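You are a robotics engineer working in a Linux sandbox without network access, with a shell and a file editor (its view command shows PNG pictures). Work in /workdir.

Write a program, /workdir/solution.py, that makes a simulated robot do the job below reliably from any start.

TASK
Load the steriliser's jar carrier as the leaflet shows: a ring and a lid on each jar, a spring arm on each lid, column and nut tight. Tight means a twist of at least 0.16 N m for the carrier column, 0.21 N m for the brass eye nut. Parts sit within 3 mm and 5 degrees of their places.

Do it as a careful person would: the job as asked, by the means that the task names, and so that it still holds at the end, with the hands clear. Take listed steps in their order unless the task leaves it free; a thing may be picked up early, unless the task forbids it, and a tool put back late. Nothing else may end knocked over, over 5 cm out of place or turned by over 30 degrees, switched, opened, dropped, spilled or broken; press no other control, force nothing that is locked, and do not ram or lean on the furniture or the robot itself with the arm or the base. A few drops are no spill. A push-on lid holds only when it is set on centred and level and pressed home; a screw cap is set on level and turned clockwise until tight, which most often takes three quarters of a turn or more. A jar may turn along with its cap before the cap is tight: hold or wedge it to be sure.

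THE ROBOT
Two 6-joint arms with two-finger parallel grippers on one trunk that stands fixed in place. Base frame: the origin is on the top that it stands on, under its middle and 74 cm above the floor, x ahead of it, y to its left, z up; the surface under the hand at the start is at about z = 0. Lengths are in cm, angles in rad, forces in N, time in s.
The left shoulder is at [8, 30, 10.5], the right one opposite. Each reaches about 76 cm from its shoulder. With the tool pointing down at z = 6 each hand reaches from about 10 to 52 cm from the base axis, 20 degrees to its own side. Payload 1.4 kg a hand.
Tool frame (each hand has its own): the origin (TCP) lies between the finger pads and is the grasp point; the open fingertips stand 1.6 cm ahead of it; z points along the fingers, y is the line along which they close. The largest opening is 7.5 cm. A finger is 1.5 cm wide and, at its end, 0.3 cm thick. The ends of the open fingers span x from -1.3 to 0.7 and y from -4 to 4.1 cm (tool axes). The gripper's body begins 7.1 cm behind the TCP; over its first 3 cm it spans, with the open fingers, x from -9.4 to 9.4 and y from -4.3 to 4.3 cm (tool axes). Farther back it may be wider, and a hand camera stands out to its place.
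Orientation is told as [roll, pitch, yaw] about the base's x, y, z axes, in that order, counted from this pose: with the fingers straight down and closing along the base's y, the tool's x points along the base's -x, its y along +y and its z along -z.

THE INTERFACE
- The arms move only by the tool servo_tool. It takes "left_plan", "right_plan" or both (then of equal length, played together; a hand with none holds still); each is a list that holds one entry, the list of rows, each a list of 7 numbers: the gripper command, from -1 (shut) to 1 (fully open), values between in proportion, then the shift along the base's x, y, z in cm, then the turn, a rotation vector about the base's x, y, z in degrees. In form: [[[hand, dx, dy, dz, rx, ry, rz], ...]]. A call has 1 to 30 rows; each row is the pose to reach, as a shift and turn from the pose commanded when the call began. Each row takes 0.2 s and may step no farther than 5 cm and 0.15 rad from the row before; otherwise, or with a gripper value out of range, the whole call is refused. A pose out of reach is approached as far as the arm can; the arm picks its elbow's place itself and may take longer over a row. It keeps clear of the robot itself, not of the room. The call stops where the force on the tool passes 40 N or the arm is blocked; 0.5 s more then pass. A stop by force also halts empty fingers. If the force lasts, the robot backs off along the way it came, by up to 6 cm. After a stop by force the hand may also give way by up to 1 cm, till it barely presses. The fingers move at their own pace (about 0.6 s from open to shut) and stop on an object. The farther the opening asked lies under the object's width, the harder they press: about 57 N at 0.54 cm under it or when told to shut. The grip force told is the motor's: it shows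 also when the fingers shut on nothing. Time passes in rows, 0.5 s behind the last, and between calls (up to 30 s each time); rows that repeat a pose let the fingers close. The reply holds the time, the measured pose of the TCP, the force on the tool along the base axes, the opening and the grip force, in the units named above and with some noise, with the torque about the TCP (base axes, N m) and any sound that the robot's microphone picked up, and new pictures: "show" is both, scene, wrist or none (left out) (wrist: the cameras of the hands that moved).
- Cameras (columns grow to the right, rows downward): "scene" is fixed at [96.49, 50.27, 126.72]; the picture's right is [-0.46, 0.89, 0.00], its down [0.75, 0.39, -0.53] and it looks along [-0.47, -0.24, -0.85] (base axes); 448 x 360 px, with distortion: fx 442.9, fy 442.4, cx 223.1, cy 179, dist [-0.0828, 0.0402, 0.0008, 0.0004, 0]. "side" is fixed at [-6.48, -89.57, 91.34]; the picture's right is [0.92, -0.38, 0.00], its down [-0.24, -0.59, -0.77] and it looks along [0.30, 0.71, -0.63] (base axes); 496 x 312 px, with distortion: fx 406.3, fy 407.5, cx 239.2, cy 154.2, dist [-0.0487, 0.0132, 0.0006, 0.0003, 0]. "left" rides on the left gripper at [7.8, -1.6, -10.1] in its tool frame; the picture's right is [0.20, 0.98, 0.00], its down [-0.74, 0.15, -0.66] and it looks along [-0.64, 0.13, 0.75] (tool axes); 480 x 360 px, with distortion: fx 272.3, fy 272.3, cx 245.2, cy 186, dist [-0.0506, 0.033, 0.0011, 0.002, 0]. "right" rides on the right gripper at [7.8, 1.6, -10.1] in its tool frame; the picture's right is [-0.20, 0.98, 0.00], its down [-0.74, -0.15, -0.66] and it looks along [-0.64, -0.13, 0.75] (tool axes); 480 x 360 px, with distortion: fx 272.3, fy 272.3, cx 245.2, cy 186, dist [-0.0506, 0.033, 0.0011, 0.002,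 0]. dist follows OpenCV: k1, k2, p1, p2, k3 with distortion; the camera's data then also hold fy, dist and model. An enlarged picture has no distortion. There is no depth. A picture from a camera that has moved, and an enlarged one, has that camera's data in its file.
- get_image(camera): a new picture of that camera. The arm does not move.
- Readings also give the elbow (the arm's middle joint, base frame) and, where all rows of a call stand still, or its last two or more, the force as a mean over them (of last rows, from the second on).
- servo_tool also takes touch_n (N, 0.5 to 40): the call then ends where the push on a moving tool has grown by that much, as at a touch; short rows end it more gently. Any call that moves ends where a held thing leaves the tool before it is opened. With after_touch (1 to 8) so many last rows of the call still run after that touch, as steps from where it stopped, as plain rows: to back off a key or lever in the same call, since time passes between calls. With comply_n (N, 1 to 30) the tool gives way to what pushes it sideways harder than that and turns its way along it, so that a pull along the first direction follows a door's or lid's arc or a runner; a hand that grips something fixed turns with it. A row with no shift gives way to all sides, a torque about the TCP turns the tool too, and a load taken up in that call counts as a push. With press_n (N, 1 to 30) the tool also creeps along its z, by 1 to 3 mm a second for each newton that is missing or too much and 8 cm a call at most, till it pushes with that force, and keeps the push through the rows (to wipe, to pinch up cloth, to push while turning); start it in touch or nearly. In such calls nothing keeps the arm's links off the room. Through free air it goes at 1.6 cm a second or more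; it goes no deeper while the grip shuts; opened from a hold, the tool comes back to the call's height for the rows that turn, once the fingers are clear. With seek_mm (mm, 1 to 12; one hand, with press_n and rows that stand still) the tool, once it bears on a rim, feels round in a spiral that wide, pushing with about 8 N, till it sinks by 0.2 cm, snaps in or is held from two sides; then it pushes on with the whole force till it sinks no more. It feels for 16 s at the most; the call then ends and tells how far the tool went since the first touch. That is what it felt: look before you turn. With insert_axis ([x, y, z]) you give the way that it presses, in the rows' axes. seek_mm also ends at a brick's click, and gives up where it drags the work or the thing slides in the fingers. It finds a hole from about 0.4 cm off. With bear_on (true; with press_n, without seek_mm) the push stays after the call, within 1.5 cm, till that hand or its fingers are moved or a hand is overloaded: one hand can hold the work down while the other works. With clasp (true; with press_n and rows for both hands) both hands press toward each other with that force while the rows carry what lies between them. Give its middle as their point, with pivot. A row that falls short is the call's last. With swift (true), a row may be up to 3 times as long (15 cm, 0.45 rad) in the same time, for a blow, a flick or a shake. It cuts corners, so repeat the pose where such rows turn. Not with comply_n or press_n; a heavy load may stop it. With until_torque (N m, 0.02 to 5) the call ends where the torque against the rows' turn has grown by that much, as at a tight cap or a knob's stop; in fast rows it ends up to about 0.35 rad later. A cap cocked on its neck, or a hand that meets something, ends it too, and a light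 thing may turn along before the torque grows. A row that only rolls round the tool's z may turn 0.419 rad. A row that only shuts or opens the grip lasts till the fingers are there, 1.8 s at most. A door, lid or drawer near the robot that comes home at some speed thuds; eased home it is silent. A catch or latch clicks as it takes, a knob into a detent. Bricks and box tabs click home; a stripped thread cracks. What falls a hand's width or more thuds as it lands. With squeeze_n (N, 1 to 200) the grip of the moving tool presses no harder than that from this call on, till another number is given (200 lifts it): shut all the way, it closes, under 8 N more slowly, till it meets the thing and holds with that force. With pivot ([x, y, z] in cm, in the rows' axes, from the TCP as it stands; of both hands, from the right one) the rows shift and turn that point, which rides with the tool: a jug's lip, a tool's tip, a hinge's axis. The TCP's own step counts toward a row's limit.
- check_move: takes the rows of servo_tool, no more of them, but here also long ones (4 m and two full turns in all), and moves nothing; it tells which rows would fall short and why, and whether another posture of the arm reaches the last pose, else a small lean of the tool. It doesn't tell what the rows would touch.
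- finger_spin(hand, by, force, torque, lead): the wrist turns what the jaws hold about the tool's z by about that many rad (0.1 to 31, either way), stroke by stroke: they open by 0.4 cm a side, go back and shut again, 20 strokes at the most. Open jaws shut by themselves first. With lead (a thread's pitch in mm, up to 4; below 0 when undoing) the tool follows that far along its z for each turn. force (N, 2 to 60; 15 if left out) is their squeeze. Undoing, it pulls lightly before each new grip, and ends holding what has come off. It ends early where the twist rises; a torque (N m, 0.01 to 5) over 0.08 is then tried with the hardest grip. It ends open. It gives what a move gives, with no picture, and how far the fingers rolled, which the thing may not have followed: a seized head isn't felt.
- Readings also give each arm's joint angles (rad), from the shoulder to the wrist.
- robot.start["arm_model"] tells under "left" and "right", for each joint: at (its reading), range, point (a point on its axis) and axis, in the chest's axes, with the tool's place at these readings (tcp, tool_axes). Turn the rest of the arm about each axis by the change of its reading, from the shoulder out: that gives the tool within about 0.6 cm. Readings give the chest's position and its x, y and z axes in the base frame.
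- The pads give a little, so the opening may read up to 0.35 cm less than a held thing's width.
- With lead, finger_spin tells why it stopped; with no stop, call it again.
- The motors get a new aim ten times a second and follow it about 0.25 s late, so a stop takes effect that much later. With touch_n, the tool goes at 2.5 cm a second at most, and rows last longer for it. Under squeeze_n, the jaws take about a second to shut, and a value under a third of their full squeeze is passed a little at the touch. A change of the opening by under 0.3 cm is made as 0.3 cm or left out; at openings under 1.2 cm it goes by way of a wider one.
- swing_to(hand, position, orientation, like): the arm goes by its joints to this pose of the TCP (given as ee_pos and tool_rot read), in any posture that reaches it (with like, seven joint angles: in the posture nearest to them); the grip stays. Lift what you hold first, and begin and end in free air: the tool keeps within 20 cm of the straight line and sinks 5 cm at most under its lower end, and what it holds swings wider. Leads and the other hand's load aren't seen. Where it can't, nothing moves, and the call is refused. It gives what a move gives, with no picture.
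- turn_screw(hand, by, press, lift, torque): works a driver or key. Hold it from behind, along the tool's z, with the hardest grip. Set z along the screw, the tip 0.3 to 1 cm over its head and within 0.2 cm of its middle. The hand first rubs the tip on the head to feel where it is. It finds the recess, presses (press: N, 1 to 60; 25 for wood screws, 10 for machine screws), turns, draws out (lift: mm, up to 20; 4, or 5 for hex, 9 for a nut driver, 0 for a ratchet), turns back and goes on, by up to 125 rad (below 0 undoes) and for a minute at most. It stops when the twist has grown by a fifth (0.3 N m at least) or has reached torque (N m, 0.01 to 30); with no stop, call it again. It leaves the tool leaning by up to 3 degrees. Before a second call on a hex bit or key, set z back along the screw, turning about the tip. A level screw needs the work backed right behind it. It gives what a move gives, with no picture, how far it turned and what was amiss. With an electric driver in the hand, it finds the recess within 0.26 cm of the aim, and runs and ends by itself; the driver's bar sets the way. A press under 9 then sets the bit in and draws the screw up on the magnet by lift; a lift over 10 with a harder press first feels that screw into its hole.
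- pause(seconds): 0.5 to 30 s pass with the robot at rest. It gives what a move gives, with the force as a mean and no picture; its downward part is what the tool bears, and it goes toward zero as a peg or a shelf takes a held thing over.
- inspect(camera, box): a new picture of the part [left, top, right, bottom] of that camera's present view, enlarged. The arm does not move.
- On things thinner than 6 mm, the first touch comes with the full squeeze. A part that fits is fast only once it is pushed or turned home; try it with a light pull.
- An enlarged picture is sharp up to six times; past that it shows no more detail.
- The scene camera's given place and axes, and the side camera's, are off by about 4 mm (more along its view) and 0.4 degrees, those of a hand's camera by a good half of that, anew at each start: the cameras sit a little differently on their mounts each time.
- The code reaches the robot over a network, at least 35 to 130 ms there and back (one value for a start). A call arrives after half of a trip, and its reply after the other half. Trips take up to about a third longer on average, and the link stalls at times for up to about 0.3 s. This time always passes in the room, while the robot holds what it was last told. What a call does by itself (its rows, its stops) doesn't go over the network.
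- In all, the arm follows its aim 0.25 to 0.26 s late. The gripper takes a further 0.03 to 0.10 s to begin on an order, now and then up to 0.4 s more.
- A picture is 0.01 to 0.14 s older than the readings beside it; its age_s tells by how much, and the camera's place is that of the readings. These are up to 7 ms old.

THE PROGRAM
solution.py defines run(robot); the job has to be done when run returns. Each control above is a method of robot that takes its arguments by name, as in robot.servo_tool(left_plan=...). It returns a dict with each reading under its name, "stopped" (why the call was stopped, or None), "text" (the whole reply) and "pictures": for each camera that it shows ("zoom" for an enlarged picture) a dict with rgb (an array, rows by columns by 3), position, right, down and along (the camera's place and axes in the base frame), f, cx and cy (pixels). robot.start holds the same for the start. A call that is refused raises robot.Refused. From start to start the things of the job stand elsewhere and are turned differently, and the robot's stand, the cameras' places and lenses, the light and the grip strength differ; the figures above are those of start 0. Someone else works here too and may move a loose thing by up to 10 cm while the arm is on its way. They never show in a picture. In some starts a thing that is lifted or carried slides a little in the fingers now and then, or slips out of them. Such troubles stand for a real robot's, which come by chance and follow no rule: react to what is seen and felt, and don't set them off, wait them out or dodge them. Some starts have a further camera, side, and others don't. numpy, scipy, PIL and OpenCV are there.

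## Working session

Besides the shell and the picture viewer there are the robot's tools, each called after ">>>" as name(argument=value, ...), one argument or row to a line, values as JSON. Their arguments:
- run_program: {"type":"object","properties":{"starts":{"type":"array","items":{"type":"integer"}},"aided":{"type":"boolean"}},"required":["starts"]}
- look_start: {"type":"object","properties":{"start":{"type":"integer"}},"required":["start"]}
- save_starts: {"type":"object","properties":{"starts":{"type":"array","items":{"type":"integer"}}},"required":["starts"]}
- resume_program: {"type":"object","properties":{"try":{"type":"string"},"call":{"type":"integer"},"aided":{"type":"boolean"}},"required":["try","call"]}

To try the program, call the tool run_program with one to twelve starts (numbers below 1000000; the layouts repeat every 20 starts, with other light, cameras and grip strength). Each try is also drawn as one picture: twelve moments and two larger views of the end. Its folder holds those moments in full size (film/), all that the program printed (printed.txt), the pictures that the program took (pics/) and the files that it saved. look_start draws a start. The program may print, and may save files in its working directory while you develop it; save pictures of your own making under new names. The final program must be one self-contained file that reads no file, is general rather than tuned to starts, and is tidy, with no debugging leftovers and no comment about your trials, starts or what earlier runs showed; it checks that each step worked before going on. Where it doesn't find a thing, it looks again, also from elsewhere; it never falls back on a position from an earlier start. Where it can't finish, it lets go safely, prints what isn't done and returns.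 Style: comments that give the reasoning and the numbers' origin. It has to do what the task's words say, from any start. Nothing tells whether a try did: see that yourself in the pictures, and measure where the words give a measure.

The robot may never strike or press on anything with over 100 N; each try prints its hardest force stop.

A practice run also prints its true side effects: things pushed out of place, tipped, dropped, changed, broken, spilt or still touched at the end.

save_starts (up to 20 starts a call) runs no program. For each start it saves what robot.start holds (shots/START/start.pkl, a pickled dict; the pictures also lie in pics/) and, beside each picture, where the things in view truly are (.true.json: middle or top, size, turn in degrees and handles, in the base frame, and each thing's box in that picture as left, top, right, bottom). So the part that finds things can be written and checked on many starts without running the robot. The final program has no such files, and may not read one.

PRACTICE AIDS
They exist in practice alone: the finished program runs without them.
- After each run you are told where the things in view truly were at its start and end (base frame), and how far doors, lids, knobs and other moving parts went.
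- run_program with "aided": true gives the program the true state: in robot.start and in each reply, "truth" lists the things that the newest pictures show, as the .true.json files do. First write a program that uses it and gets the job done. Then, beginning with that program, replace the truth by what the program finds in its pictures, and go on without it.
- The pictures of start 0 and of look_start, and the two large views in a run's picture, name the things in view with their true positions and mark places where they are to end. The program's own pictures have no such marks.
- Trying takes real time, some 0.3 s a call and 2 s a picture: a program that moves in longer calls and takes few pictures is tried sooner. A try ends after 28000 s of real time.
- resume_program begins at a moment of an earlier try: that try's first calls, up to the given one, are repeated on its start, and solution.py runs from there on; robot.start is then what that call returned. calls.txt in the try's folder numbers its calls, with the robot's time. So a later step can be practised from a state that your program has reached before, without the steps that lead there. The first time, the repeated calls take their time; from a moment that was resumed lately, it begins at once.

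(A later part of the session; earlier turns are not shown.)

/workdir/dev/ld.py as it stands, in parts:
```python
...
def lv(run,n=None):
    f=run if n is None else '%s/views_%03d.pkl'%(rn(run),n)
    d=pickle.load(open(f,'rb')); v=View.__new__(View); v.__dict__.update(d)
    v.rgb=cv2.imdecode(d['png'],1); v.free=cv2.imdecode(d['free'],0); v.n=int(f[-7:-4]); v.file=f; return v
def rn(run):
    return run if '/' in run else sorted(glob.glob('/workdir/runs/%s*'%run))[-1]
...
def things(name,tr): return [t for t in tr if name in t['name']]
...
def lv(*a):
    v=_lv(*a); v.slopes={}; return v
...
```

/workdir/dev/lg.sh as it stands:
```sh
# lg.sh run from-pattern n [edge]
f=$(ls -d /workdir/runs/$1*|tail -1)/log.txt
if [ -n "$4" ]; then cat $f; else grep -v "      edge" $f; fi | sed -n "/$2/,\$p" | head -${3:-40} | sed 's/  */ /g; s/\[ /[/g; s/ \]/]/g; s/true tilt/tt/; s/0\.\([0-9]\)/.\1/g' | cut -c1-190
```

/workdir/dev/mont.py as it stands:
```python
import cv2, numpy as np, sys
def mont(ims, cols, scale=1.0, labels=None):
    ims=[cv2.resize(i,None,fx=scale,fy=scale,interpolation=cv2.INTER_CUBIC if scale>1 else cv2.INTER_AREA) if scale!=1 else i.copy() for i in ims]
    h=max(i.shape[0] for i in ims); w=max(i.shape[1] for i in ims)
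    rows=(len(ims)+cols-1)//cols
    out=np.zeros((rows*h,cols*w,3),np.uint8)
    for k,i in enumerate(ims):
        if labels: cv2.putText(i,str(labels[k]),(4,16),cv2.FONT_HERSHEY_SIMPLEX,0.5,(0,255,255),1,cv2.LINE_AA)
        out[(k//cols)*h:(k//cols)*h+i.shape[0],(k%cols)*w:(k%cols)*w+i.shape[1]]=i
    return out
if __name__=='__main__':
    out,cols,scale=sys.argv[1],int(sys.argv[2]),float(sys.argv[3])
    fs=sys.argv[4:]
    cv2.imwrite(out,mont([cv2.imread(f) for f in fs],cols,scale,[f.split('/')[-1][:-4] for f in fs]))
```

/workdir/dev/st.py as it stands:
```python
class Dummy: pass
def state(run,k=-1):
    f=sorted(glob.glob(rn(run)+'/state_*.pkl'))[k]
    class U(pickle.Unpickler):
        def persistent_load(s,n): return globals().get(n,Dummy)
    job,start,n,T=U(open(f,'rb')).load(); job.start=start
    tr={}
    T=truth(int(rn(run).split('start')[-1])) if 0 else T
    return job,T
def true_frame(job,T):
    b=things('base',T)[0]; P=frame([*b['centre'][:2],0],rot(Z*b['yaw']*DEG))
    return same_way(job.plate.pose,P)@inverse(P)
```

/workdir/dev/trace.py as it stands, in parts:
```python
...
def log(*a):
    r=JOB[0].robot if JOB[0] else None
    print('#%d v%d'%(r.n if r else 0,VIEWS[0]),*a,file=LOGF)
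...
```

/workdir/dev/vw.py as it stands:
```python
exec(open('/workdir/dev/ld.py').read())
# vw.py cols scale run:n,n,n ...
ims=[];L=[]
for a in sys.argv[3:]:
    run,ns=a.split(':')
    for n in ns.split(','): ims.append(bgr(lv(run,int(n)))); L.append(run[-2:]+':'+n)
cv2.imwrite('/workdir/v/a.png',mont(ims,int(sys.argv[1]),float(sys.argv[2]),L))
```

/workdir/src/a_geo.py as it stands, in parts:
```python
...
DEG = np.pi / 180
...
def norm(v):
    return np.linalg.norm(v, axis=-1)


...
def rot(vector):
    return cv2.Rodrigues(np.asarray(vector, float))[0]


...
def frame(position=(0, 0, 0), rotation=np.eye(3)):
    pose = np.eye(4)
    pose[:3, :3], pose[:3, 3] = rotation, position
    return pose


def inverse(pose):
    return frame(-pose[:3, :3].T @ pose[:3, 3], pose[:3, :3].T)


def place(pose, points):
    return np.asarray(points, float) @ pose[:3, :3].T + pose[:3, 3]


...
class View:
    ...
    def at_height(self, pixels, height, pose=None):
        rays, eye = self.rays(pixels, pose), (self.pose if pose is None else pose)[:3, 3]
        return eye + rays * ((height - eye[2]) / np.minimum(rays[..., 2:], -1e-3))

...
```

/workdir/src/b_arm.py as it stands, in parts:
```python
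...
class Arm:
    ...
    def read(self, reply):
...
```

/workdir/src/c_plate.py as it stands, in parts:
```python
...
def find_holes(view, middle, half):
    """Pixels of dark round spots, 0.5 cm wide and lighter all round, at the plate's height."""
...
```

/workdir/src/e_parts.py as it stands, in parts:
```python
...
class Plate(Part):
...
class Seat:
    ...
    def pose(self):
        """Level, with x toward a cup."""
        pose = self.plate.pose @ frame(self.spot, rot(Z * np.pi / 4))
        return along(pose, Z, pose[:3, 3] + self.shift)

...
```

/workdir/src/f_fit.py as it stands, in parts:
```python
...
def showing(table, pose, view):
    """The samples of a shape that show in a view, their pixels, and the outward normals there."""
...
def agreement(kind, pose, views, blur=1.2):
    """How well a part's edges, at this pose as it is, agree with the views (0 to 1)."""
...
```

>>> run_program(
  starts=[32,33,34,35,36,37],
  aided=true,
)

```text
start 32: the program ran to its end; ended at 2385 s after 1332 calls; force stops 0; side effects: none; picture: runs/034_start32/film.png
truly, at the start (base frame, cm): round carrier base middle [33.2, 11.3, 1.0], turned -87.0 degrees; small cherry jar middle [27.8, 56.1, 4.3], turned -91.0 degrees; rubber jar ring middle [26.8, -6.0, 1.8], turned -90.0 degrees; glass jar lid middle [35.8, -15.5, 1.5], turned -90.0 degrees; small cherry jar middle [18.1, 42.3, 3.5], turned -173.0 degrees; rubber jar ring middle [26.8, -15.5, 1.8], turned -90.0 degrees; glass jar lid middle [35.3, -28.2, 1.5], turned -139.0 degrees; small cherry jar middle [36.8, 56.0, 4.3], turned -91.0 degrees; rubber jar ring middle [26.8, -25.0, 1.8], turned -90.0 degrees; glass jar lid middle [45.8, -3.9, 1.5], turned 79.0 degrees; small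 cherry jar middle [47.1, 61.4, 4.1], turned -99.0 degrees; rubber jar ring middle [35.8, -6.0, 1.8], turned -90.0 degrees; glass jar lid middle [46.8, -18.5, 1.5], turned 127.0 degrees; four-armed lid spring middle [39.1, 35.6, 1.5], turned -50.0 degrees; carrier column middle [23.2, 32.5, 2.1], turned 74.0 degrees; brass eye nut middle [47.3, -30.2, 2.2], turned -46.0 degrees
truly, at the end (base frame, cm): round carrier base middle [33.5, 11.4, 1.0], turned -88.0 degrees; small cherry jar middle [37.8, 15.9, 4.3], turned 8.0 degrees; rubber jar ring middle [38.3, 7.0, 7.0], turned 109.0 degrees; glass jar lid middle [35.8, -15.5, 1.5], turned -90.0 degrees; small cherry jar middle [38.2, 7.0, 4.3], turned 126.0 degrees; rubber jar ring middle [29.2, 6.7, 7.0], turned 125.0 degrees; glass jar lid middle [35.3, -28.2, 1.5], turned -139.0 degrees; small cherry jar middle [29.2, 6.7, 4.3], turned 122.0 degrees; rubber jar ring middle [26.8, -25.0, 1.8], turned -90.0 degrees; glass jar lid middle [45.8, -3.9, 1.5], turned 79.0 degrees; small cherry jar middle [28.9, 15.8, 4.3], turned 156.0 degrees; rubber jar ring middle [37.9, 15.9, 7.0], turned -4.0 degrees; glass jar lid middle [46.8, -18.5, 1.5], turned 127.0 degrees; four-armed lid spring middle [39.1, 35.6, 1.5], turned -50.0 degrees; carrier column middle [33.5, 11.4, 6.1], turned -73.0 degrees; brass eye nut middle [47.3, -30.2, 2.2], turned -46.0 degrees
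the ring is not where it was
the carrier base is not where it was
the ring is not where it was
the ring is not where it was
the ring is not where it was
the ring is not where it was
the ring is not where it was
the ring is not where it was
the ring is not where it was
the ring is not where it was
the ring is not where it was
the ring is not where it was
the ring is not where it was
the ring is not where it was
the ring is not where it was
the ring is not where it was
the ring is not where it was
the ring is not where it was
the ring is not where it was
the ring is not where it was
the ring is not where it was
the ring is not where it was
the ring is not where it was
the ring is not where it was
the ring is not where it was
the ring is not where it was
the ring is not where it was
the ring is not where it was
the ring is not where it was
Not done: the ring could not be put on. On the carrier so far: ['column', 'jar', 'jar', 'jar', 'jar', 'ring', 'ring']

start 33: the program ran to its end; ended at 1250 s after 651 calls; force stops 0; side effects: carrier lid is still touched; picture: runs/034_start33/film.png
truly, at the start (base frame, cm): round carrier base middle [32.5, 19.8, 1.0], turned -101.0 degrees; small cherry jar middle [7.5, 46.2, 3.5], turned -117.0 degrees; rubber jar ring middle [27.6, -1.7, 1.8], turned -92.0 degrees; glass jar lid middle [36.9, -18.1, 1.5], turned 6.0 degrees; small cherry jar middle [27.5, 38.1, 4.3], turned -97.0 degrees; rubber jar ring middle [27.3, -11.2, 1.8], turned -92.0 degrees; glass jar lid middle [48.6, -10.0, 1.5], turned -25.0 degrees; small cherry jar middle [35.3, 51.2, 4.3], turned 7.0 degrees; rubber jar ring middle [26.9, -20.7, 1.8], turned -92.0 degrees; glass jar lid middle [44.7, -0.2, 1.5], turned -93.0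 degrees; small cherry jar middle [35.9, 60.4, 4.3], turned -81.0 degrees; rubber jar ring middle [36.6, -2.0, 1.8], turned -92.0 degrees; glass jar lid middle [50.7, -21.0, 1.2], turned 1.0 degrees; four-armed lid spring middle [39.7, 36.3, 1.5], turned 3.0 degrees; carrier column middle [18.7, 40.1, 1.4], turned -135.0 degrees; brass eye nut middle [34.7, -26.2, 2.2], turned -53.0 degrees
truly, at the end (base frame, cm): round carrier base middle [32.6, 19.8, 1.0], turned -101.0 degrees; small cherry jar middle [36.3, 14.5, 4.3], turned -8.0 degrees; rubber jar ring middle [36.3, 14.5, 7.0], turned 73.0 degrees; glass jar lid middle [36.9, -18.1, 1.5], turned 6.0 degrees; small cherry jar middle [38.0, 23.4, 4.3], turned -65.0 degrees; rubber jar ring middle [27.3, 16.1, 7.0], turned -13.0 degrees; glass jar lid middle [48.6, -10.1, 1.5], turned -25.0 degrees; small cherry jar middle [27.3, 16.2, 4.3], turned 166.0 degrees; rubber jar ring middle [28.9, 25.0, 7.0], turned -26.0 degrees; glass jar lid middle [16.9, 51.2, 18.4], turned -54.0 degrees; small cherry jar middle [29.0, 25.0, 4.3], turned 13.0 degrees; rubber jar ring middle [38.0, 23.4, 7.0], turned 176.0 degrees; glass jar lid middle [50.7, -21.0, 1.2], turned 1.0 degrees; four-armed lid spring middle [39.7, 36.3, 1.5], turned 3.0 degrees; carrier column middle [32.6, 19.8, 6.1], turned -143.0 degrees; brass eye nut middle [34.7, -26.2, 2.2], turned -53.0 degrees
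the ring is not where it was
the carrier base is not where it was
the carrier base is not where it was
the carrier base was not found again
there is no place to set the lid down
there is no place to set the lid down
there is no place to set the lid down
there is no place to set the lid down
Not done: there is no place to set the lid down. On the carrier so far: ['column', 'jar', 'jar', 'jar', 'jar', 'ring', 'ring', 'ring', 'ring']
Not tidied up: there is no place to set the lid down

start 34: the program ran to its end; ended at 2499 s after 1322 calls; force stops 0; side effects: none; picture: runs/034_start34/film.png
truly, at the start (base frame, cm): round carrier base middle [22.8, 30.0, 1.0], turned -90.0 degrees; small cherry jar middle [14.0, 71.0, 4.3], turned 129.0 degrees; rubber jar ring middle [17.1, 10.3, 1.8], turned -95.0 degrees; glass jar lid middle [25.2, 0.1, 1.5], turned -95.0 degrees; small cherry jar middle [12.4, 57.6, 4.3], turned 17.0 degrees; rubber jar ring middle [16.3, 0.9, 1.8], turned -95.0 degrees; glass jar lid middle [26.6, -11.2, 1.5], turned -129.0 degrees; small cherry jar middle [25.8, 70.5, 4.3], turned -90.0 degrees; rubber jar ring middle [15.4, -8.6, 1.8], turned -95.0 degrees; glass jar lid middle [34.3, 14.6, 1.3], turned -73.0 degrees; small cherry jar middle [34.8, 70.5, 4.3], turned -90.0 degrees; rubber jar ring middle [26.1, 9.5, 1.8], turned -95.0 degrees; glass jar lid middle [38.9, -12.3, 1.2], turned -146.0 degrees; four-armed lid spring middle [31.8, 45.4, 1.4], turned 3.0 degrees; carrier column middle [7.1, 47.6, 1.3], turned 163.0 degrees; brass eye nut middle [23.0, 14.8, 1.4], turned -5.0 degrees
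truly, at the end (base frame, cm): round carrier base middle [23.5, 30.6, 1.0], turned -103.0 degrees; small cherry jar middle [26.8, 25.1, 4.3], turned -45.0 degrees; rubber jar ring middle [29.0, 33.9, 7.0], turned -4.0 degrees; glass jar lid middle [25.2, 0.1, 1.5], turned -95.0 degrees; small cherry jar middle [28.9, 33.9, 4.3], turned 120.0 degrees; rubber jar ring middle [20.3, 36.0, 7.0], turned 48.0 degrees; glass jar lid middle [26.6, -11.2, 1.5], turned -129.0 degrees; small cherry jar middle [20.2, 36.0, 4.3], turned 121.0 degrees; rubber jar ring middle [18.1, 27.1, 7.0], turned 128.0 degrees; glass jar lid middle [34.4, 14.6, 1.3], turned -73.0 degrees; small cherry jar middle [18.0, 27.1, 4.3], turned -80.0 degrees; rubber jar ring middle [26.8, 25.1, 7.0], turned -4.0 degrees; glass jar lid middle [38.9, -12.3, 1.2], turned -146.0 degrees; four-armed lid spring middle [31.8, 45.4, 1.4], turned 3.0 degrees; carrier column middle [23.5, 30.6, 6.1], turned 3.0 degrees; brass eye nut middle [23.0, 14.8, 1.4], turned -5.0 degrees
the carrier base is not where it was
the ring is not where it was
the ring is not where it was
the ring is not where it was
the ring is not where it was
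the ring is not where it was
the ring is not where it was
the ring is not where it was
the ring is not where it was
the ring is not where it was
the ring is not where it was
the ring is not where it was
the ring is not where it was
the ring is not where it was
the ring is not where it was
the ring is not where it was
the ring is not where it was
the ring is not where it was
the ring is not where it was
the ring is not where it was
the ring is not where it was
the ring is not where it was
the ring is not where it was
the ring is not where it was
the ring is not where it was
the ring is not where it was
the ring is not where it was
the ring is not where it was
Not done: the ring could not be put on. On the carrier so far: ['column', 'jar', 'jar', 'jar', 'jar', 'ring', 'ring', 'ring']

start 35: the program ran to its end; ended at 1552 s after 784 calls; force stops 0; side effects: carrier lid is still touched; picture: runs/034_start35/film.png
truly, at the start (base frame, cm): round carrier base middle [21.3, 12.6, 1.0], turned -92.0 degrees; small cherry jar middle [4.9, 44.1, 3.5], turned 153.0 degrees; rubber jar ring middle [26.6, -4.9, 1.8], turned -89.0 degrees; glass jar lid middle [35.3, -12.2, 1.5], turned 14.0 degrees; small cherry jar middle [17.1, 42.4, 3.5], turned -63.0 degrees; rubber jar ring middle [26.9, -14.4, 1.8], turned -89.0 degrees; glass jar lid middle [38.9, -27.6, 1.5], turned 155.0 degrees; small cherry jar middle [30.6, 57.0, 4.3], turned 173.0 degrees; rubber jar ring middle [27.1, -23.9, 1.8], turned -89.0 degrees; glass jar lid middle [44.3, 0.5, 1.5], turned -124.0 degrees; small cherry jar middle [48.0, 52.6, 4.3], turned 11.0 degrees; rubber jar ring middle [35.6, -4.7, 1.8], turned -89.0 degrees; glass jar lid middle [44.9, -13.9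, 1.5], turned -89.0 degrees; four-armed lid spring middle [40.8, 34.1, 1.5], turned -25.0 degrees; carrier column middle [19.2, 34.0, 1.4], turned -126.0 degrees; brass eye nut middle [47.5, -22.1, 2.2], turned 54.0 degrees
truly, at the end (base frame, cm): round carrier base middle [21.4, 12.4, 1.0], turned -93.0 degrees; small cherry jar middle [25.8, 7.7, 4.3], turned -113.0 degrees; rubber jar ring middle [25.8, 7.6, 7.0], turned -76.0 degrees; glass jar lid middle [35.3, -12.2, 1.5], turned 14.0 degrees; small cherry jar middle [16.7, 8.1, 4.3], turned 84.0 degrees; rubber jar ring middle [26.2, 16.7, 7.0], turned 63.0 degrees; glass jar lid middle [38.9, -27.6, 1.5], turned 155.0 degrees; small cherry jar middle [26.2, 16.7, 4.3], turned -144.0 degrees; rubber jar ring middle [17.2, 16.9, 7.0], turned -46.0 degrees; glass jar lid middle [16.6, 51.6, 18.4], turned -77.0 degrees; small cherry jar middle [17.2, 17.0, 4.3], turned -72.0 degrees; rubber jar ring middle [16.7, 8.1, 7.0], turned 64.0 degrees; glass jar lid middle [44.9, -13.9, 1.5], turned -89.0 degrees; four-armed lid spring middle [40.8, 34.1, 1.5], turned -25.0 degrees; carrier column middle [21.4, 12.4, 6.1], turned 95.0 degrees; brass eye nut middle [47.7, -22.0, 2.2], turned 54.0 degrees
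the ring is not where it was
the ring is not where it was
the ring is not where it was
the ring is not where it was
the lid is not where it was
the carrier base is not where it was
the carrier base is not where it was
the carrier base is not where it was
the carrier base is not where it was
the carrier base was not found again
there is no place to set the lid down
there is no place to set the lid down
there is no place to set the lid down
there is no place to set the lid down
Not done: there is no place to set the lid down. On the carrier so far: ['column', 'jar', 'jar', 'jar', 'jar', 'ring', 'ring', 'ring', 'ring']
Not tidied up: there is no place to set the lid down

start 36: the program ran to its end; ended at 2230 s after 1242 calls; force stops 0; side effects: none; picture: runs/034_start36/film.png
truly, at the start (base frame, cm): round carrier base middle [31.1, 23.6, 1.0], turned -100.0 degrees; small cherry jar middle [20.2, 63.5, 3.9], turned 22.0 degrees; rubber jar ring middle [26.9, 5.3, 1.8], turned -91.0 degrees; glass jar lid middle [35.7, -4.4, 1.5], turned -91.0 degrees; small cherry jar middle [21.7, 42.8, 4.1], turned -20.0 degrees; rubber jar ring middle [26.7, -4.2, 1.8], turned -91.0 degrees; glass jar lid middle [39.5, -12.3, 1.5], turned 174.0 degrees; small cherry jar middle [32.4, 67.0, 4.3], turned 90.0 degrees; rubber jar ring middle [26.6, -13.7, 1.8], turned -91.0 degrees; glass jar lid middle [44.9, 4.9, 1.5], turned -91.0 degrees; small cherry jar middle [48.5, 66.8, 4.3], turned -51.0 degrees; rubber jar ring middle [35.9, 5.1, 1.8], turned -91.0 degrees; glass jar lid middle [48.6, -7.2, 1.5], turned 134.0 degrees; four-armed lid spring middle [38.0, 52.1, 1.5], turned 93.0 degrees; carrier column middle [15.9, 52.9, 1.4], turned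 -40.0 degrees; brass eye nut middle [54.9, -17.9, 1.1], turned -130.0 degrees
truly, at the end (base frame, cm): round carrier base middle [31.4, 23.6, 1.0], turned -101.0 degrees; small cherry jar middle [36.6, 27.2, 4.3], turned 54.0 degrees; rubber jar ring middle [34.9, 18.3, 7.0], turned -19.0 degrees; glass jar lid middle [45.0, 32.3, 0.7], turned 163.0 degrees; small cherry jar middle [34.9, 18.2, 4.3], turned -57.0 degrees; rubber jar ring middle [26.2, 19.9, 7.0], turned 135.0 degrees; glass jar lid middle [39.5, -12.3, 1.5], turned 174.0 degrees; small cherry jar middle [26.2, 20.0, 4.3], turned 22.0 degrees; rubber jar ring middle [28.0, 28.8, 7.0], turned -86.0 degrees; glass jar lid middle [44.9, 4.9, 1.5], turned -91.0 degrees; small cherry jar middle [27.9, 28.8, 4.3], turned -158.0 degrees; rubber jar ring middle [36.5, 27.2, 7.0], turned -153.0 degrees; glass jar lid middle [48.6, -7.2, 1.5], turned 134.0 degrees; four-armed lid spring middle [38.0, 52.1, 1.5], turned 93.0 degrees; carrier column middle [31.4, 23.6, 6.1], turned -55.0 degrees; brass eye nut middle [54.9, -17.9, 1.1], turned -130.0 degrees
the jar is not where it was
the ring is not where it was
the ring is not where it was
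the ring is not where it was
the lid is not where it was
the carrier base is not where it was
the lid is not where it was
Not done: the lid could not be put on. On the carrier so far: ['column', 'jar', 'jar', 'jar', 'jar', 'ring', 'ring', 'ring', 'ring']

start 37: the program ran to its end; ended at 1226 s after 638 calls; force stops 0; side effects: carrier lid is still touched; picture: runs/034_start37/film.png
truly, at the start (base frame, cm): round carrier base middle [34.7, 24.9, 1.0], turned -17.0 degrees; small cherry jar middle [16.4, 69.6, 3.5], turned -63.0 degrees; rubber jar ring middle [26.5, 2.6, 1.8], turned -93.0 degrees; glass jar lid middle [34.9, -7.4, 1.5], turned -93.0 degrees; small cherry jar middle [20.3, 45.8, 3.9], turned 55.0 degrees; rubber jar ring middle [25.9, -6.9, 1.8], turned -93.0 degrees; glass jar lid middle [34.6, -19.7, 1.5], turned -139.0 degrees; small cherry jar middle [35.8, 65.5, 4.3], turned -90.0 degrees; rubber jar ring middle [25.4, -16.3, 1.8], turned -93.0 degrees; glass jar lid middle [46.5, 3.5, 1.5], turned -3.0 degrees; small cherry jar middle [46.3, 69.4, 4.3], turned 111.0 degrees; rubber jar ring middle [35.5, 2.1, 1.8], turned -93.0 degrees; glass jar lid middle [41.6, -7.6, 1.5], turned -3.0 degrees; four-armed lid spring middle [40.3, 50.0, 2.5], turned -45.0 degrees; carrier column middle [9.1, 48.2, 1.4], turned 129.0 degrees; brass eye nut middle [33.1, 11.9, 1.4], turned 94.0 degrees
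truly, at the end (base frame, cm): round carrier base middle [35.0, 25.1, 1.0], turned -18.0 degrees; small cherry jar middle [38.0, 19.5, 4.3], turned 17.0 degrees; rubber jar ring middle [40.8, 28.0, 6.9], turned -3.0 degrees; glass jar lid middle [17.0, 51.5, 18.3], turned 61.0 degrees; small cherry jar middle [40.8, 28.0, 4.3], turned 130.0 degrees; rubber jar ring middle [32.2, 30.6, 7.0], turned 107.0 degrees; glass jar lid middle [34.6, -19.7, 1.5], turned -139.0 degrees; small cherry jar middle [32.1, 30.6, 4.3], turned 69.0 degrees; rubber jar ring middle [29.4, 22.3, 7.0], turned 12.0 degrees; glass jar lid middle [46.5, 3.5, 1.5], turned -3.0 degrees; small cherry jar middle [29.4, 22.2, 4.3], turned 62.0 degrees; rubber jar ring middle [38.0, 19.5, 7.0], turned -4.0 degrees; glass jar lid middle [41.6, -7.6, 1.5], turned -3.0 degrees; four-armed lid spring middle [40.3, 50.0, 2.5], turned -45.0 degrees; carrier column middle [35.0, 25.1, 6.1], turned -155.0 degrees; brass eye nut middle [33.1, 11.9, 1.4], turned 94.0 degrees
the ring is not where it was
the carrier base is not where it was
the carrier base is not where it was
the carrier base was not found again
there is no place to set the lid down
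there is no place to set the lid down
there is no place to set the lid down
there is no place to set the lid down
Not done: there is no place to set the lid down. On the carrier so far: ['column', 'jar', 'jar', 'jar', 'jar', 'ring', 'ring', 'ring', 'ring']
Not tidied up: there is no place to set the lid down
```

```bash
cd /workdir; for s in 32 33 34 35 36 37; do echo == $s; grep -E "FILL|!!|NUDGE|tighten|check.*False|FAILED" runs/034_start$s/log.txt | sed 's/  */ /g; s/\[ /[/g; s/ \]/]/g; s/0\.\([0-9]\)/.\1/g; s/ is not where it was//' | cut -c1-100 | head -26 | tr '\n' ';' ; echo; done
```

```text
== 32
#127 v57 FILL 1 column t=223.6;#312 v81 tighten True [.29 .13 .39 .04] [-1. .7 1.3];#315 v81 FILL 2 jar t=621.6;#363 v92 FILL 3 jar t=691.4;#392 v99 FILL 4 jar t=736.4;#421 v106 FILL 5 jar t=784.5;#454 v113 FILL 6 ring t=84.5;#468 v115 !! take Lost the ring;#517 v129 FILL 7 ring t=964.5;#545 v137 check ring False off [-.11 -.01 .33] [-9.33 -.31 0.];#545 v137 NUDGE [-.11 -.01 .33] [-.01 .16 .99];#559 v139 FILL 8 ring t=1023.9;#587 v146 !! observe_plate Lost the carrier base;#603 v149 !! take Lost the ring;#630 v157 !! take Lost the ring;#657 v165 !! take Lost the ring;#685 v173 !! take Lost the ring;#714 v181 !! take Lost the ring;#740 v189 !! take Lost the ring;#766 v197 !! take Lost the ring;#793 v205 !! take Lost the ring;#819 v213 !! take Lost the ring;#845 v221 !! take Lost the ring;#871 v229 !! take Lost the ring;#897 v237 !! take Lost the ring;#923 v245 !! take Lost the ring;
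== 33
#126 v57 FILL 1 column t=236.5;#310 v83 tighten True [.15 .18 .23 .28 .13 .06] [.3 .3 2.7];#313 v83 FILL 2 jar t=648.6;#341 v90 FILL 3 jar t=699.5;#366 v97 FILL 4 jar t=739.5;#392 v104 FILL 5 jar t=783.2;#420 v111 FILL 6 ring t=831.7;#451 v119 FILL 7 ring t=889.5;#479 v127 FILL 8 ring t=93.9;#496 v129 !! take Lost the ring;#543 v143 FILL 9 ring t=1056.0;#576 v151 FILL 10 lid t=1109.3;#592 v155 !! observe_plate Lost the carrier base;#605 v161 line_up FAILED;#630 v167 !! observe_plate Lost the carrier base;#648 v175 !! search Failed the carrier base was not found again;#648 v175 !! set_down Failed there is no place to set the lid down;#648 v175 !! set_down Failed there is no place to set the lid down;#648 v175 !! set_down Failed there is no place to set the lid down;#648 v175 !! set_down Failed there is no place to set the lid down;#648 v175 !! set_down Failed there is no place to set the lid down;#648 v175 !! set_down Failed there is no place to set the lid down;
== 34
#134 v60 FILL 1 column t=274.0;#344 v90 tighten True [-.25 .18 .45 .07 .61] [-.3 .5 13.6];#347 v90 FILL 2 jar t=703.4;#373 v97 FILL 3 jar t=746.4;#400 v104 FILL 4 jar t=793.7;#428 v111 FILL 5 jar t=841.1;#456 v118 FILL 6 ring t=892.1;#485 v126 FILL 7 ring t=938.0;#511 v134 FILL 8 ring t=977.8;#540 v142 FILL 9 ring t=1025.8;#570 v149 !! observe_plate Lost the carrier base;#595 v156 !! take Lost the ring;#621 v164 !! take Lost the ring;#648 v172 !! take Lost the ring;#675 v180 !! take Lost the ring;#701 v188 !! take Lost the ring;#728 v196 !! take Lost the ring;#755 v204 !! take Lost the ring;#782 v212 !! take Lost the ring;#809 v220 !! take Lost the ring;#836 v228 !! take Lost the ring;#862 v236 !! take Lost the ring;#890 v244 !! take Lost the ring;#917 v252 !! take Lost the ring;#944 v260 !! take Lost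 the ring;#970 v268 !! take Lost the ring;
== 35
#126 v57 FILL 1 column t=253.3;#299 v80 tighten True [.3 .09 .08] [.6 .8 1.9];#302 v80 FILL 2 jar t=632.7;#335 v87 FILL 3 jar t=695.9;#364 v94 FILL 4 jar t=746.7;#390 v101 FILL 5 jar t=791.6;#421 v108 FILL 6 ring t=847.1;#433 v110 !! line Lost the ring;#479 v124 FILL 7 ring t=965.2;#492 v126 !! take Lost the ring;#540 v140 FILL 8 ring t=1085.9;#568 v148 FILL 9 ring t=113.1;#582 v150 !! line Lost the ring;#654 v178 !! take Lost the ring;#697 v192 FILL 10 lid t=1373.8;#709 v194 !! line Lost the lid;#747 v205 !! observe_plate Lost the carrier base;#752 v207 !! observe_plate Lost the carrier base;#757 v209 !! observe_plate Lost the carrier base;#762 v211 !! observe_plate Lost the carrier base;#780 v219 !! search Failed the carrier base was not found again;#780 v219 !! set_down Failed there is no place to set the lid down;#780 v219 !! set_down Failed there is no place to set the lid down;#780 v219 !! set_down Failed there is no place to set the lid down;#780 v219 !! set_down Failed there is no place to set the lid down;#780 v219 !! set_down Failed there is no place to set the lid down;
== 36
#128 v57 FILL 1 column t=255.1;#307 v80 tighten True [.29 .08 .11] [.5 .6 2.7];#310 v80 FILL 2 jar t=638.3;#338 v87 FILL 3 jar t=684.5;#342 v88 !! take Lost the jar;#382 v101 FILL 4 jar t=762.1;#409 v108 FILL 5 jar t=809.8;#435 v115 FILL 6 ring t=855.2;#461 v123 FILL 7 ring t=897.6;#489 v131 FILL 8 ring t=936.8;#504 v133 !! take Lost the ring;#550 v147 FILL 9 ring t=1054.2;#564 v149 !! take Lost the ring;#597 v158 !! line_up Lost the ring;#646 v172 FILL 10 lid t=126.6;#660 v174 !! take Lost the lid;#706 v188 check lid False off [.31 .25 -1.81] [2.84 4.34 -0.];#721 v192 !! observe_plate Lost the carrier base;#727 v195 line_up FAILED;#957 v249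 !! line Lost the lid;
== 37
#129 v57 FILL 1 column t=27.1;#304 v81 tighten True [.26 .27 .13 .03] [1.4 -.5 2.1];#307 v81 FILL 2 jar t=641.2;#332 v88 FILL 3 jar t=68.5;#362 v95 FILL 4 jar t=739.3;#392 v102 FILL 5 jar t=798.1;#424 v109 FILL 6 ring t=854.2;#452 v117 FILL 7 ring t=899.2;#481 v125 FILL 8 ring t=948.6;#511 v133 FILL 9 ring t=997.5;#527 v135 !! take Lost the ring;#574 v149 FILL 10 lid t=112.7;#600 v156 !! observe_plate Lost the carrier base;#618 v161 !! observe_plate Lost the carrier base;#635 v169 !! search Failed the carrier base was not found again;#635 v169 !! set_down Failed there is no place to set the lid down;#635 v169 !! set_down Failed there is no place to set the lid down;#635 v169 !! set_down Failed there is no place to set the lid down;#635 v169 !! set_down Failed there is no place to set the lid down;#635 v169 !! set_down Failed there is no place to set the lid down;#635 v169 !! set_down Failed there is no place to set the lid down;
```

```bash
cd /workdir; bash dev/lg.sh 034_start32 "FILL 6" 14 e; bash dev/lg.sh 034_start33 "FILL 8" 16 e;  bash dev/lg.sh 034_start35 "FILL 6" 8 e; bash dev/lg.sh 034_start36 "FILL 8" 7 e;  bash dev/lg.sh 034_start37 "FILL 9" 7 e; grep -h "took" runs/034*/log.txt | grep -E "w 0\.|w 1\." | awk '{print $6}' | sort | tr '\n' ' '
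```

```text
#454 v113 FILL 6 ring t=84.5
#454 v113 take left ring [26.42 -5.76 1.72] lean 0 tool z [-.01 -0. -1.]
#457 v114 see ring True .88 moved [-.12 -.01 .12] .6deg tilt .1 err [-.1 -.09 .04] tt 0
#460 v115 see ring True .88 moved [.03 -.06 .01] .1deg tilt .2 err [-.07 -.15 .05] tt 0
#468 v115 !! take Lost the ring is not where it was
#468 v115 SEARCH ring [26.33 -5.84 1.85]
#485 v121 confirm ring True .88 [26.44 -5.73 1.69] moved .1 tilt .6 err [.05 -.04 -.11] tt 0
#485 v121 take left ring [26.44 -5.73 1.69] lean 0 tool z [-.01 .01 -1.]
#491 v122 see ring True .88 moved [-.01 .01 .12] .7deg tilt .2 err [.04 -.04 .01] tt 0
#493 v123 see ring True .88 moved [-.09 -.1 .02] .2deg tilt .2 err [-.05 -.14 .04] tt 0
#500 v124 see ring held True .88 moved [.06 .12 .11] 3.2deg tilt 2.4 err [-.02 -.02 .13] tt 2
#500 v124 took True w .66 [.03 .07 -.08]
#500 v124 put ring
#504 v125 plate [.02 .04 -.01] -.0deg .35
#479 v127 FILL 8 ring t=93.9
#479 v127 take left ring [26.36 -11.15 1.83] lean 10 tool z [.12 -.15 -.98]
#482 v128 see ring True .87 moved [.16 -.07 .12] 1.0deg tilt .7 err [.01 -.08 .16] tt 0
#488 v129 see ring True .87 moved [-.09 -.1 .09] .3deg tilt .9 err [-.08 -.18 .25] tt 0
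#496 v129 !! take Lost the ring is not where it was
#496 v129 SEARCH ring [26.43 -11.32 2.05]
#512 v135 confirm ring True .88 [26.37 -11.14 1.68] moved .0 tilt .5 err [-.14 -.01 -.12] tt 0
#512 v135 take left ring [26.37 -11.14 1.68] lean 10 tool z [-.05 -.16 -.99]
#518 v136 see ring True .86 moved [.12 -.05 .27] .9deg tilt .5 err [-.02 -.06 .15] tt 0
#520 v137 see ring True .86 moved [-.09 -.07 .03] .1deg tilt .6 err [-.1 -.13 .18] tt 0
#527 v138 see ring held True .86 moved [.02 .05 -.03] 1.7deg tilt 1.8 err [-.13 -.13 .14] tt 1
#527 v138 took True w .56 [.02 .01 .21]
#527 v138 put ring
#530 v139 plate [-.1 -.15 -.01] -.0deg .56
#531 v140 see ring held True .81 moved [.06 -.04 .02] .3deg tilt 14.6 err [.1 -.12 -.06] tt 15
#532 v141 neck [-0. -.01 -0.] err [.06 -.2 .04] tt 0
#421 v108 FILL 6 ring t=847.1
#421 v108 take left ring [25.72 -5.14 1.66] lean 0 tool z [.01 -.01 -1.]
#425 v109 see ring True .88 moved [-.02 .02 .25] .7deg tilt .2 err [.03 -.08 .11] tt 0
#428 v110 see ring True .88 moved [.04 .01 -.04] .1deg tilt .3 err [.06 -.07 .07] tt 0
#433 v110 [servo_tool stopped: stopped in row 4 (left hand): the held thing left the tool; the commanded pose is now the measured one]
#433 v110 !! line Lost the ring is not where it was
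#433 v110 SEARCH ring [25.79 -5.08 3.41]
#450 v116 confirm ring True .85 [25.78 -5. 1.63] moved .2 tilt 2.2 err [.02 .04 -.17] tt 0
#489 v131 FILL 8 ring t=936.8
#489 v131 take left ring [25.63 -4.17 1.77] lean 0 tool z [-.02 .01 -1.]
#492 v132 see ring True .86 moved [.07 -.07 .11] 1.4deg tilt .7 err [.1 -.14 .08] tt 0
#496 v133 see ring True .86 moved [.04 -0. .03] .1deg tilt .8 err [.13 -.14 .12] tt 0
#504 v133 !! take Lost the ring is not where it was
#504 v133 SEARCH ring [25.74 -4.24 1.92]
#521 v139 confirm ring True .87 [25.63 -4.23 1.71] moved .2 tilt .0 err [.02 -.14 -.09] tt 0
#511 v133 FILL 9 ring t=997.5
#511 v133 take left ring [25.38 -15.9 1.68] lean 20 tool z [-.18 -.28 -.94]
#515 v134 see ring True .86 moved [-.06 -.08 .29] 1.5deg tilt .6 err [-.36 -.14 .17] tt 0
#519 v135 see ring True .85 moved [-.18 -.12 .1] .2deg tilt .7 err [-.54 -.25 .27] tt 0
#527 v135 !! take Lost the ring is not where it was
#527 v135 SEARCH ring [25.14 -16.1 2.07]
#544 v141 confirm ring True .88 [25.41 -15.96 1.62] moved .1 tilt .8 err [-.28 -.11 -.18] tt 0
0.49 0.49 0.54 0.56 0.57 0.57 0.58 0.59 0.59 0.59 0.6 0.62 0.65 0.65 0.65 0.66 0.66 0.67 0.67 0.69 0.71 0.72 0.72 0.73 
```

```bash
cd /workdir; python3 dev/vw.py 3 1.0 034_start32:146 034_start33:155,167,170 034_start34:149 034_start35:205,213 034_start36:192 034_start37:156
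```

```text
(no output)
```

View /workdir/v/a.png

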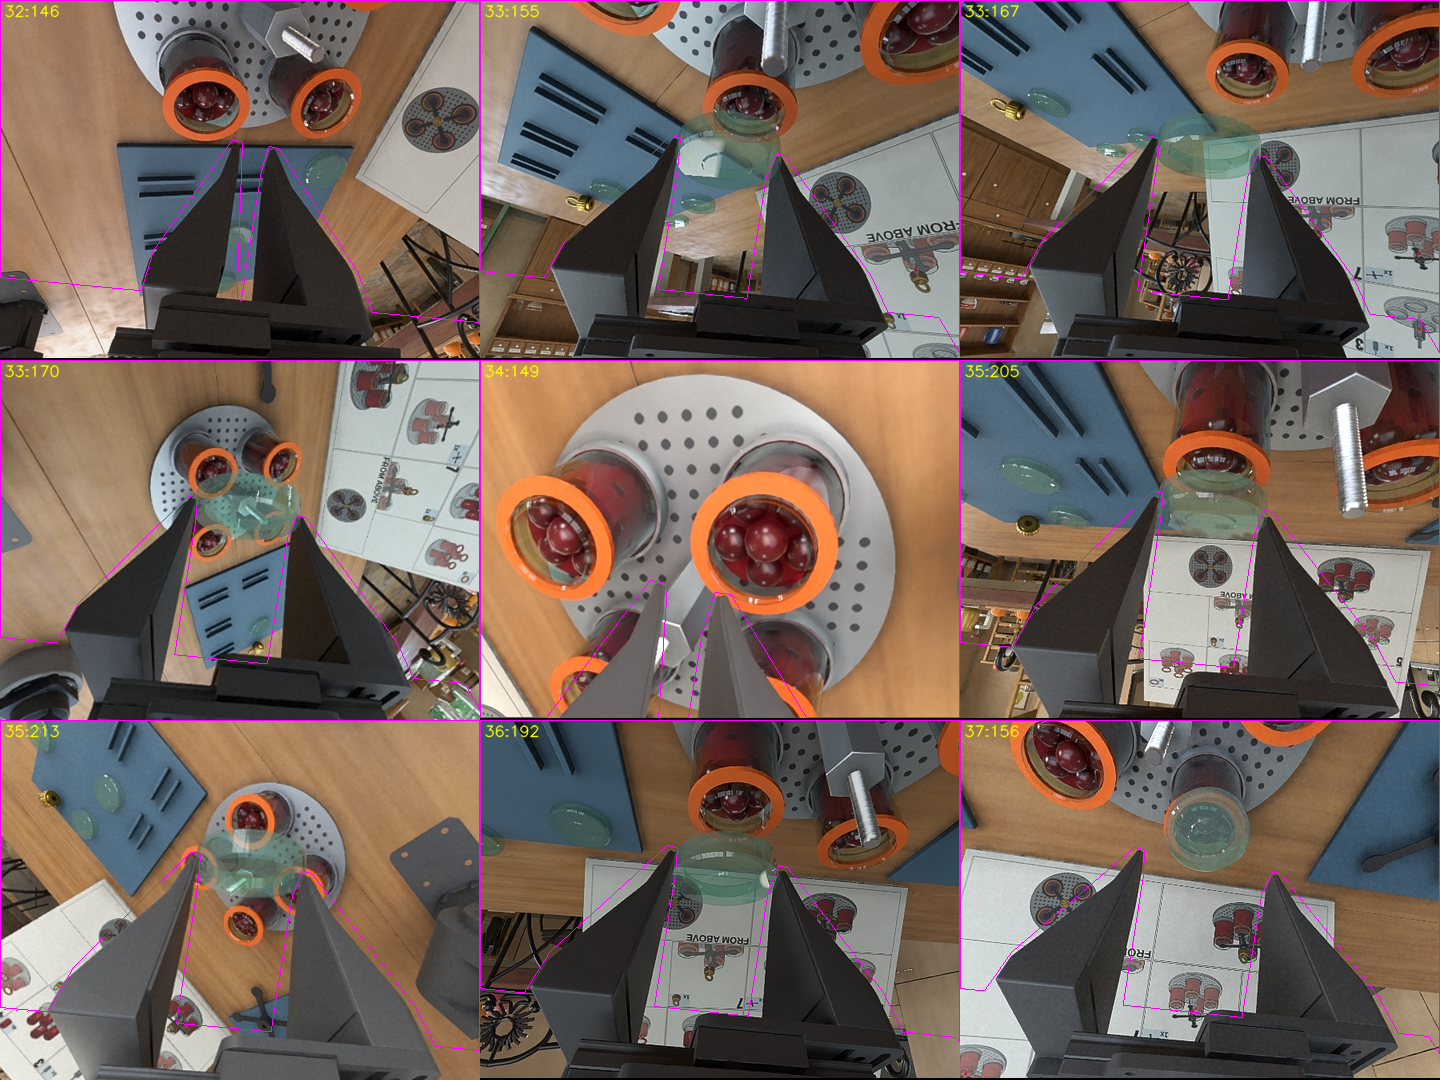

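```bash
cd /workdir; cat > dev/c9.py <<'EOF'
exec(open('/workdir/dev/ld.py').read()); exec(open('/workdir/dev/st.py').read())
import re
C=[]
for s in range(32,38):
    run='034_start%d'%s; job,T=state(run,0); L=open(rn(run)+'/log.txt').read()
    ns=[int(m[1]) for m in re.finditer(r'v(\d+)\s+(!! observe_plate)',L)]
    for m in re.finditer(r'v(\d+) SEARCH carrier.*\n#\d+ v(\d+) (.*)',L):
        if 'Failed' in m[3]: ns+=range(int(m[1])+1,int(m[2])+1)
    for n in ns:
        v=lv(run,n); b=things('base',v.truth)
        if b: C.append(('%d:%d'%(s,n),v,job.W@frame([*b[0]['centre'][:2],0],rot(Z*b[0]['yaw']*DEG))))
if __name__=='__main__':
  for a,v,P in C:
    px=find_holes(v,P[:3,3],11.5); c=place(inverse(P),v.at_height(px,0.8))[:,:2]/1.2 if len(px) else np.zeros((0,2))
    print(a,len(px),(norm(c-c.round())<0.3).sum(),'rim %.2f'%agreement(Plate,P,[v],2.0),len(showing(Plate.outline,P,v)[0]),'px/cm %.0f'%(v.focal[0]/norm(v.pose[:3,3]-P[:3,3])),end=' | ')
EOF
python3 dev/c9.py; echo; bash dev/lg.sh 034_start37 "FILL 10" 24; bash dev/lg.sh 034_start36 "FILL 10" 60
```

```text
32:146 26 26 rim 0.44 50 px/cm 11 | 33:155 15 15 rim 0.34 37 px/cm 14 | 33:167 3 3 rim 0.34 32 px/cm 12 | 33:168 33 33 rim 0.59 91 px/cm 7 | 33:169 23 21 rim 0.57 82 px/cm 7 | 33:170 32 25 rim 0.51 86 px/cm 7 | 33:171 27 26 rim 0.55 81 px/cm 7 | 33:172 27 27 rim 0.54 81 px/cm 7 | 33:173 37 25 rim 0.49 87 px/cm 7 | 33:174 21 21 rim 0.60 82 px/cm 7 | 33:175 51 51 rim 0.58 87 px/cm 8 | 34:149 35 34 rim 0.63 75 px/cm 17 | 35:205 6 6 rim 0.38 34 px/cm 15 | 35:207 8 8 rim 0.47 33 px/cm 16 | 35:209 5 5 rim 0.47 32 px/cm 16 | 35:211 4 4 rim 0.53 28 px/cm 15 | 35:212 27 27 rim 0.62 86 px/cm 8 | 35:213 22 22 rim 0.61 83 px/cm 7 | 35:214 43 43 rim 0.53 82 px/cm 8 | 35:215 14 14 rim 0.66 70 px/cm 8 | 35:216 23 23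 rim 0.62 84 px/cm 8 | 35:217 23 20 rim 0.56 83 px/cm 7 | 35:218 20 20 rim 0.55 87 px/cm 8 | 35:219 44 44 rim 0.55 82 px/cm 8 | 36:192 17 17 rim 0.32 41 px/cm 12 | 37:156 23 23 rim 0.37 43 px/cm 11 | 37:161 0 0 rim 0.46 19 px/cm 13 | 37:162 30 30 rim 0.58 80 px/cm 7 | 37:163 27 3 rim 0.49 89 px/cm 7 | 37:164 47 47 rim 0.56 89 px/cm 8 | 37:165 49 49 rim 0.55 82 px/cm 8 | 37:166 47 47 rim 0.59 81 px/cm 8 | 37:167 46 46 rim 0.54 88 px/cm 7 | 37:168 24 16 rim 0.52 89 px/cm 7 | 37:169 37 37 rim 0.48 88 px/cm 7 | 
#574 v149 FILL 10 lid t=112.7
#574 v149 take left lid [34.89 -6.88 1.34] lean 10 tool z [.12 -.14 -.98]
#577 v150 see lid True .41 moved [-.02 -.07 .19] .3deg tilt .6 err [-.17 -.15 .04] tt 0
#579 v151 see lid True .40 moved [-.13 -.16 .01] .2deg tilt .8 err [-.3 -.31 .05] tt 0
#585 v152 see lid held True .34 moved [.07 .06 .03] .2deg tilt .7 err [-.21 -.21 .14] tt 0
#585 v152 took True w 5.31 [.03 .09 -.11]
#585 v152 put lid
#588 v153 plate [.11 -.05 -.47] .1deg .20
#589 v154 see lid held True .38 moved [.09 -.02 -.02] .3deg tilt .7 err [.09 -.07 -.02] tt 2
#590 v155 neck [.02 -.02 0.] err [.12 .11 .36] tt 0
#596 v155 lowered True [-.19 -.02 -.24] [1.3 .5 .7]
#600 v156 !! observe_plate Lost the carrier base is not where it was
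#600 v156 SEARCH carrier base [34.88 25.65 .64]
#603 v157 take left lid [4.26 28.79 8.6] lean 40 tool z [.43 -.48 -.77]
#606 v158 see lid True .45 moved [-.26 .04 -.55] 8.8deg tilt 8.8 err [.11 -.05 -.06] tt 8
#609 v159 see lid True .35 moved [-.04 -.06 .04] .6deg tilt 9.2 err [.07 -.12 -.01] tt 8
#615 v160 see lid held True .30 moved [.06 .07 -.01] .9deg tilt 9.5 err [-.05 -.1 .09] tt 8
#615 v160 took True w 5.35 [.08 .09 .04]
#615 v160 put lid
#618 v161 !! observe_plate Lost the carrier base is not where it was
#618 v161 SEARCH carrier base [35.43 26.41 -.8]
#635 v169 !! search Failed the carrier base was not found again
#635 v169 set down lid
#635 v169 !! set_down Failed there is no place to set the lid down
#646 v172 FILL 10 lid t=126.6
#646 v172 take left lid [34.68 -4.44 1.48] lean 10 tool z [.13 -.01 -.99]
#649 v173 see lid True .42 moved [.08 .08 .06] 2.8deg tilt .4 err [.06 -.06 .05] tt 0
#652 v174 see lid True .39 moved [.01 -.06 .08] .5deg tilt .8 err [.07 -.11 .13] tt 0
#660 v174 !! take Lost the lid is not where it was
#660 v174 SEARCH lid [34.78 -4.41 1.63]
#676 v180 confirm lid True .36 [34.7 -4.38 1.24] moved .2 tilt .8 err [-.01 .02 -.26] tt 0
#676 v180 take left lid [34.7 -4.38 1.24] lean 10 tool z [.18 -.05 -.98]
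#682 v181 see lid True .41 moved [.03 -.2 .33] .2deg tilt .6 err [.02 -.18 .07] tt 0
#685 v182 see lid True .40 moved [-.02 .03 .01] .1deg tilt .7 err [-0. -.15 .09] tt 0
#690 v183 see lid held True .34 moved [.05 .02 .03] .2deg tilt 1.3 err [-.03 -.21 .1] tt 1
#690 v183 took True w 5.24 [-.05 .04 -.02]
#690 v183 put lid
#693 v184 plate [.26 -.04 -.18] .0deg .29
#694 v185 see lid held True .43 moved [.01 0. -.03] .3deg tilt .4 err [.11 -.06 -.09] tt 1
#695 v186 neck [0. .01 -0.] err [.18 -.14 .26] tt 0
#701 v186 lowered True [-.13 .08 -.15] [1.7 -.4 .3]
#705 v187 plate [.2 -.03 -.56] -.4deg .18
#706 v188 see lid True .38 moved [.09 -.03 -.6] 5.2deg tilt 5.2 err [.26 -.18 -.16] tt 0
#706 v188 check lid False off [.31 .25 -1.81] [2.84 4.34 -0.]
#706 v188 take left lid [34.07 18.12 7.64] lean 20 tool z [.25 .17 -.95]
#709 v189 see lid True .38 moved [-.27 .06 .08] 7.6deg tilt 6.7 err [-0. -.12 -.08] tt 0
#712 v190 see lid True .36 moved [-.05 -.02 -.04] 1.1deg tilt 6.5 err [-.06 -.15 -.12] tt 0
#718 v191 see lid held True .37 moved [.35 .11 .03] 5.0deg tilt 2.0 err [.11 .07 -.05] tt 0
#718 v191 took True w 5.28 [-.33 -.07 0.]
#718 v191 put lid
#721 v192 !! observe_plate Lost the carrier base is not where it was
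#721 v192 SEARCH carrier base [3.71 23.6 .49]
#727 v195 put lid
#727 v195 line_up FAILED
#727 v195 lowered False [-9.9 18.97 2.68] [.7 -1.1 .2]
#727 v195 set down lid
#729 v196 see lid held True .37 moved [-.01 .06 .01] .1deg tilt .7 err [.24 .04 -.01] tt 2
#736 v197 see lid True .43 moved [-.04 .06 -.05] 1.0deg tilt 1.0 err [.25 .06 -.1] tt 0
#736 v197 take left lid [43.96 32.56 .6] lean 0 tool z [.02 0. -1.]
#740 v198 see lid True .45 moved [-.16 -0. -.03] .8deg tilt .6 err [.09 .06 -.13] tt 0
#742 v199 see lid True .45 moved [.02 .06 .03] .1deg tilt .6 err [.12 .12 -.1] tt 0
#748 v200 see lid held True .43 moved [.03 .01 -0.] .5deg tilt .4 err [.07 .05 -.02] tt 1
#748 v200 took True w 5.32 [-.02 -.03 .16]
#748 v200 set down lid
#750 v201 see lid held True .42 moved [.03 .04 0.] .1deg tilt .1 err [.06 .1 .04] tt 0
#757 v202 see lid True .46 moved [-.05 -.05 -.01] .8deg tilt .8 err [.14 .05 -.06] tt 0
#757 v202 take left lid [43.95 32.45 .64] lean 0 tool z [.01 -.01 -1.]
#760 v203 see lid True .46 moved [-.02 .06 -.05] .6deg tilt .4 err [.12 .11 -.11] tt 0
#762 v204 see lid True .45 moved [.05 -.05 .03] .2deg tilt .5 err [.18 .06 -.08] tt 0
#769 v205 see lid held True .42 moved [.07 .06 .04] .4deg tilt .3 err [.15 .06 .04] tt 1
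#769 v205 took True w 5.32 [-.12 -.08 .14]
#769 v205 set down lid
#771 v206 see lid held True .43 moved [-.01 .01 -.01] .2deg tilt .4 err [.12 .13 .01] tt 1
#778 v207 see lid True .46 moved [-.13 -.08 -.04] .6deg tilt .6 err [.16 .02 -.09] tt 0
#778 v207 take left lid [43.87 32.42 .61] lean 0 tool z [.01 -.01 -1.]
#781 v208 see lid True .46 moved [-.05 -.02 -.01] .2deg tilt .4 err [.11 -0. -.1] tt 0
#784 v209 see lid True .45 moved [.01 .09 .03] .1deg tilt .6 err [.11 .09 -.07] tt 0
#789 v210 see lid held True .42 moved [.07 -.05 -.01] .6deg tilt .2 err [.13 .03 .01] tt 0
#789 v210 took True w 5.32 [.11 -.05 .05]
#789 v210 set down lid
#791 v211 see lid held True .43 moved [.03 -.03 0.] .0deg tilt .3 err [.14 .02 -.04] tt 0
#798 v212 see lid True .45 moved [-.12 -.05 -.02] 1.0deg tilt 1.0 err [.07 .05 -.07] tt 0
#798 v212 take left lid [43.88 32.45 .63] lean 0 tool z [.01 -.02 -1.]
#801 v213 see lid True .46 moved [.02 -.01 -.04] .7deg tilt .5 err [.09 .04 -.11] tt 0
```

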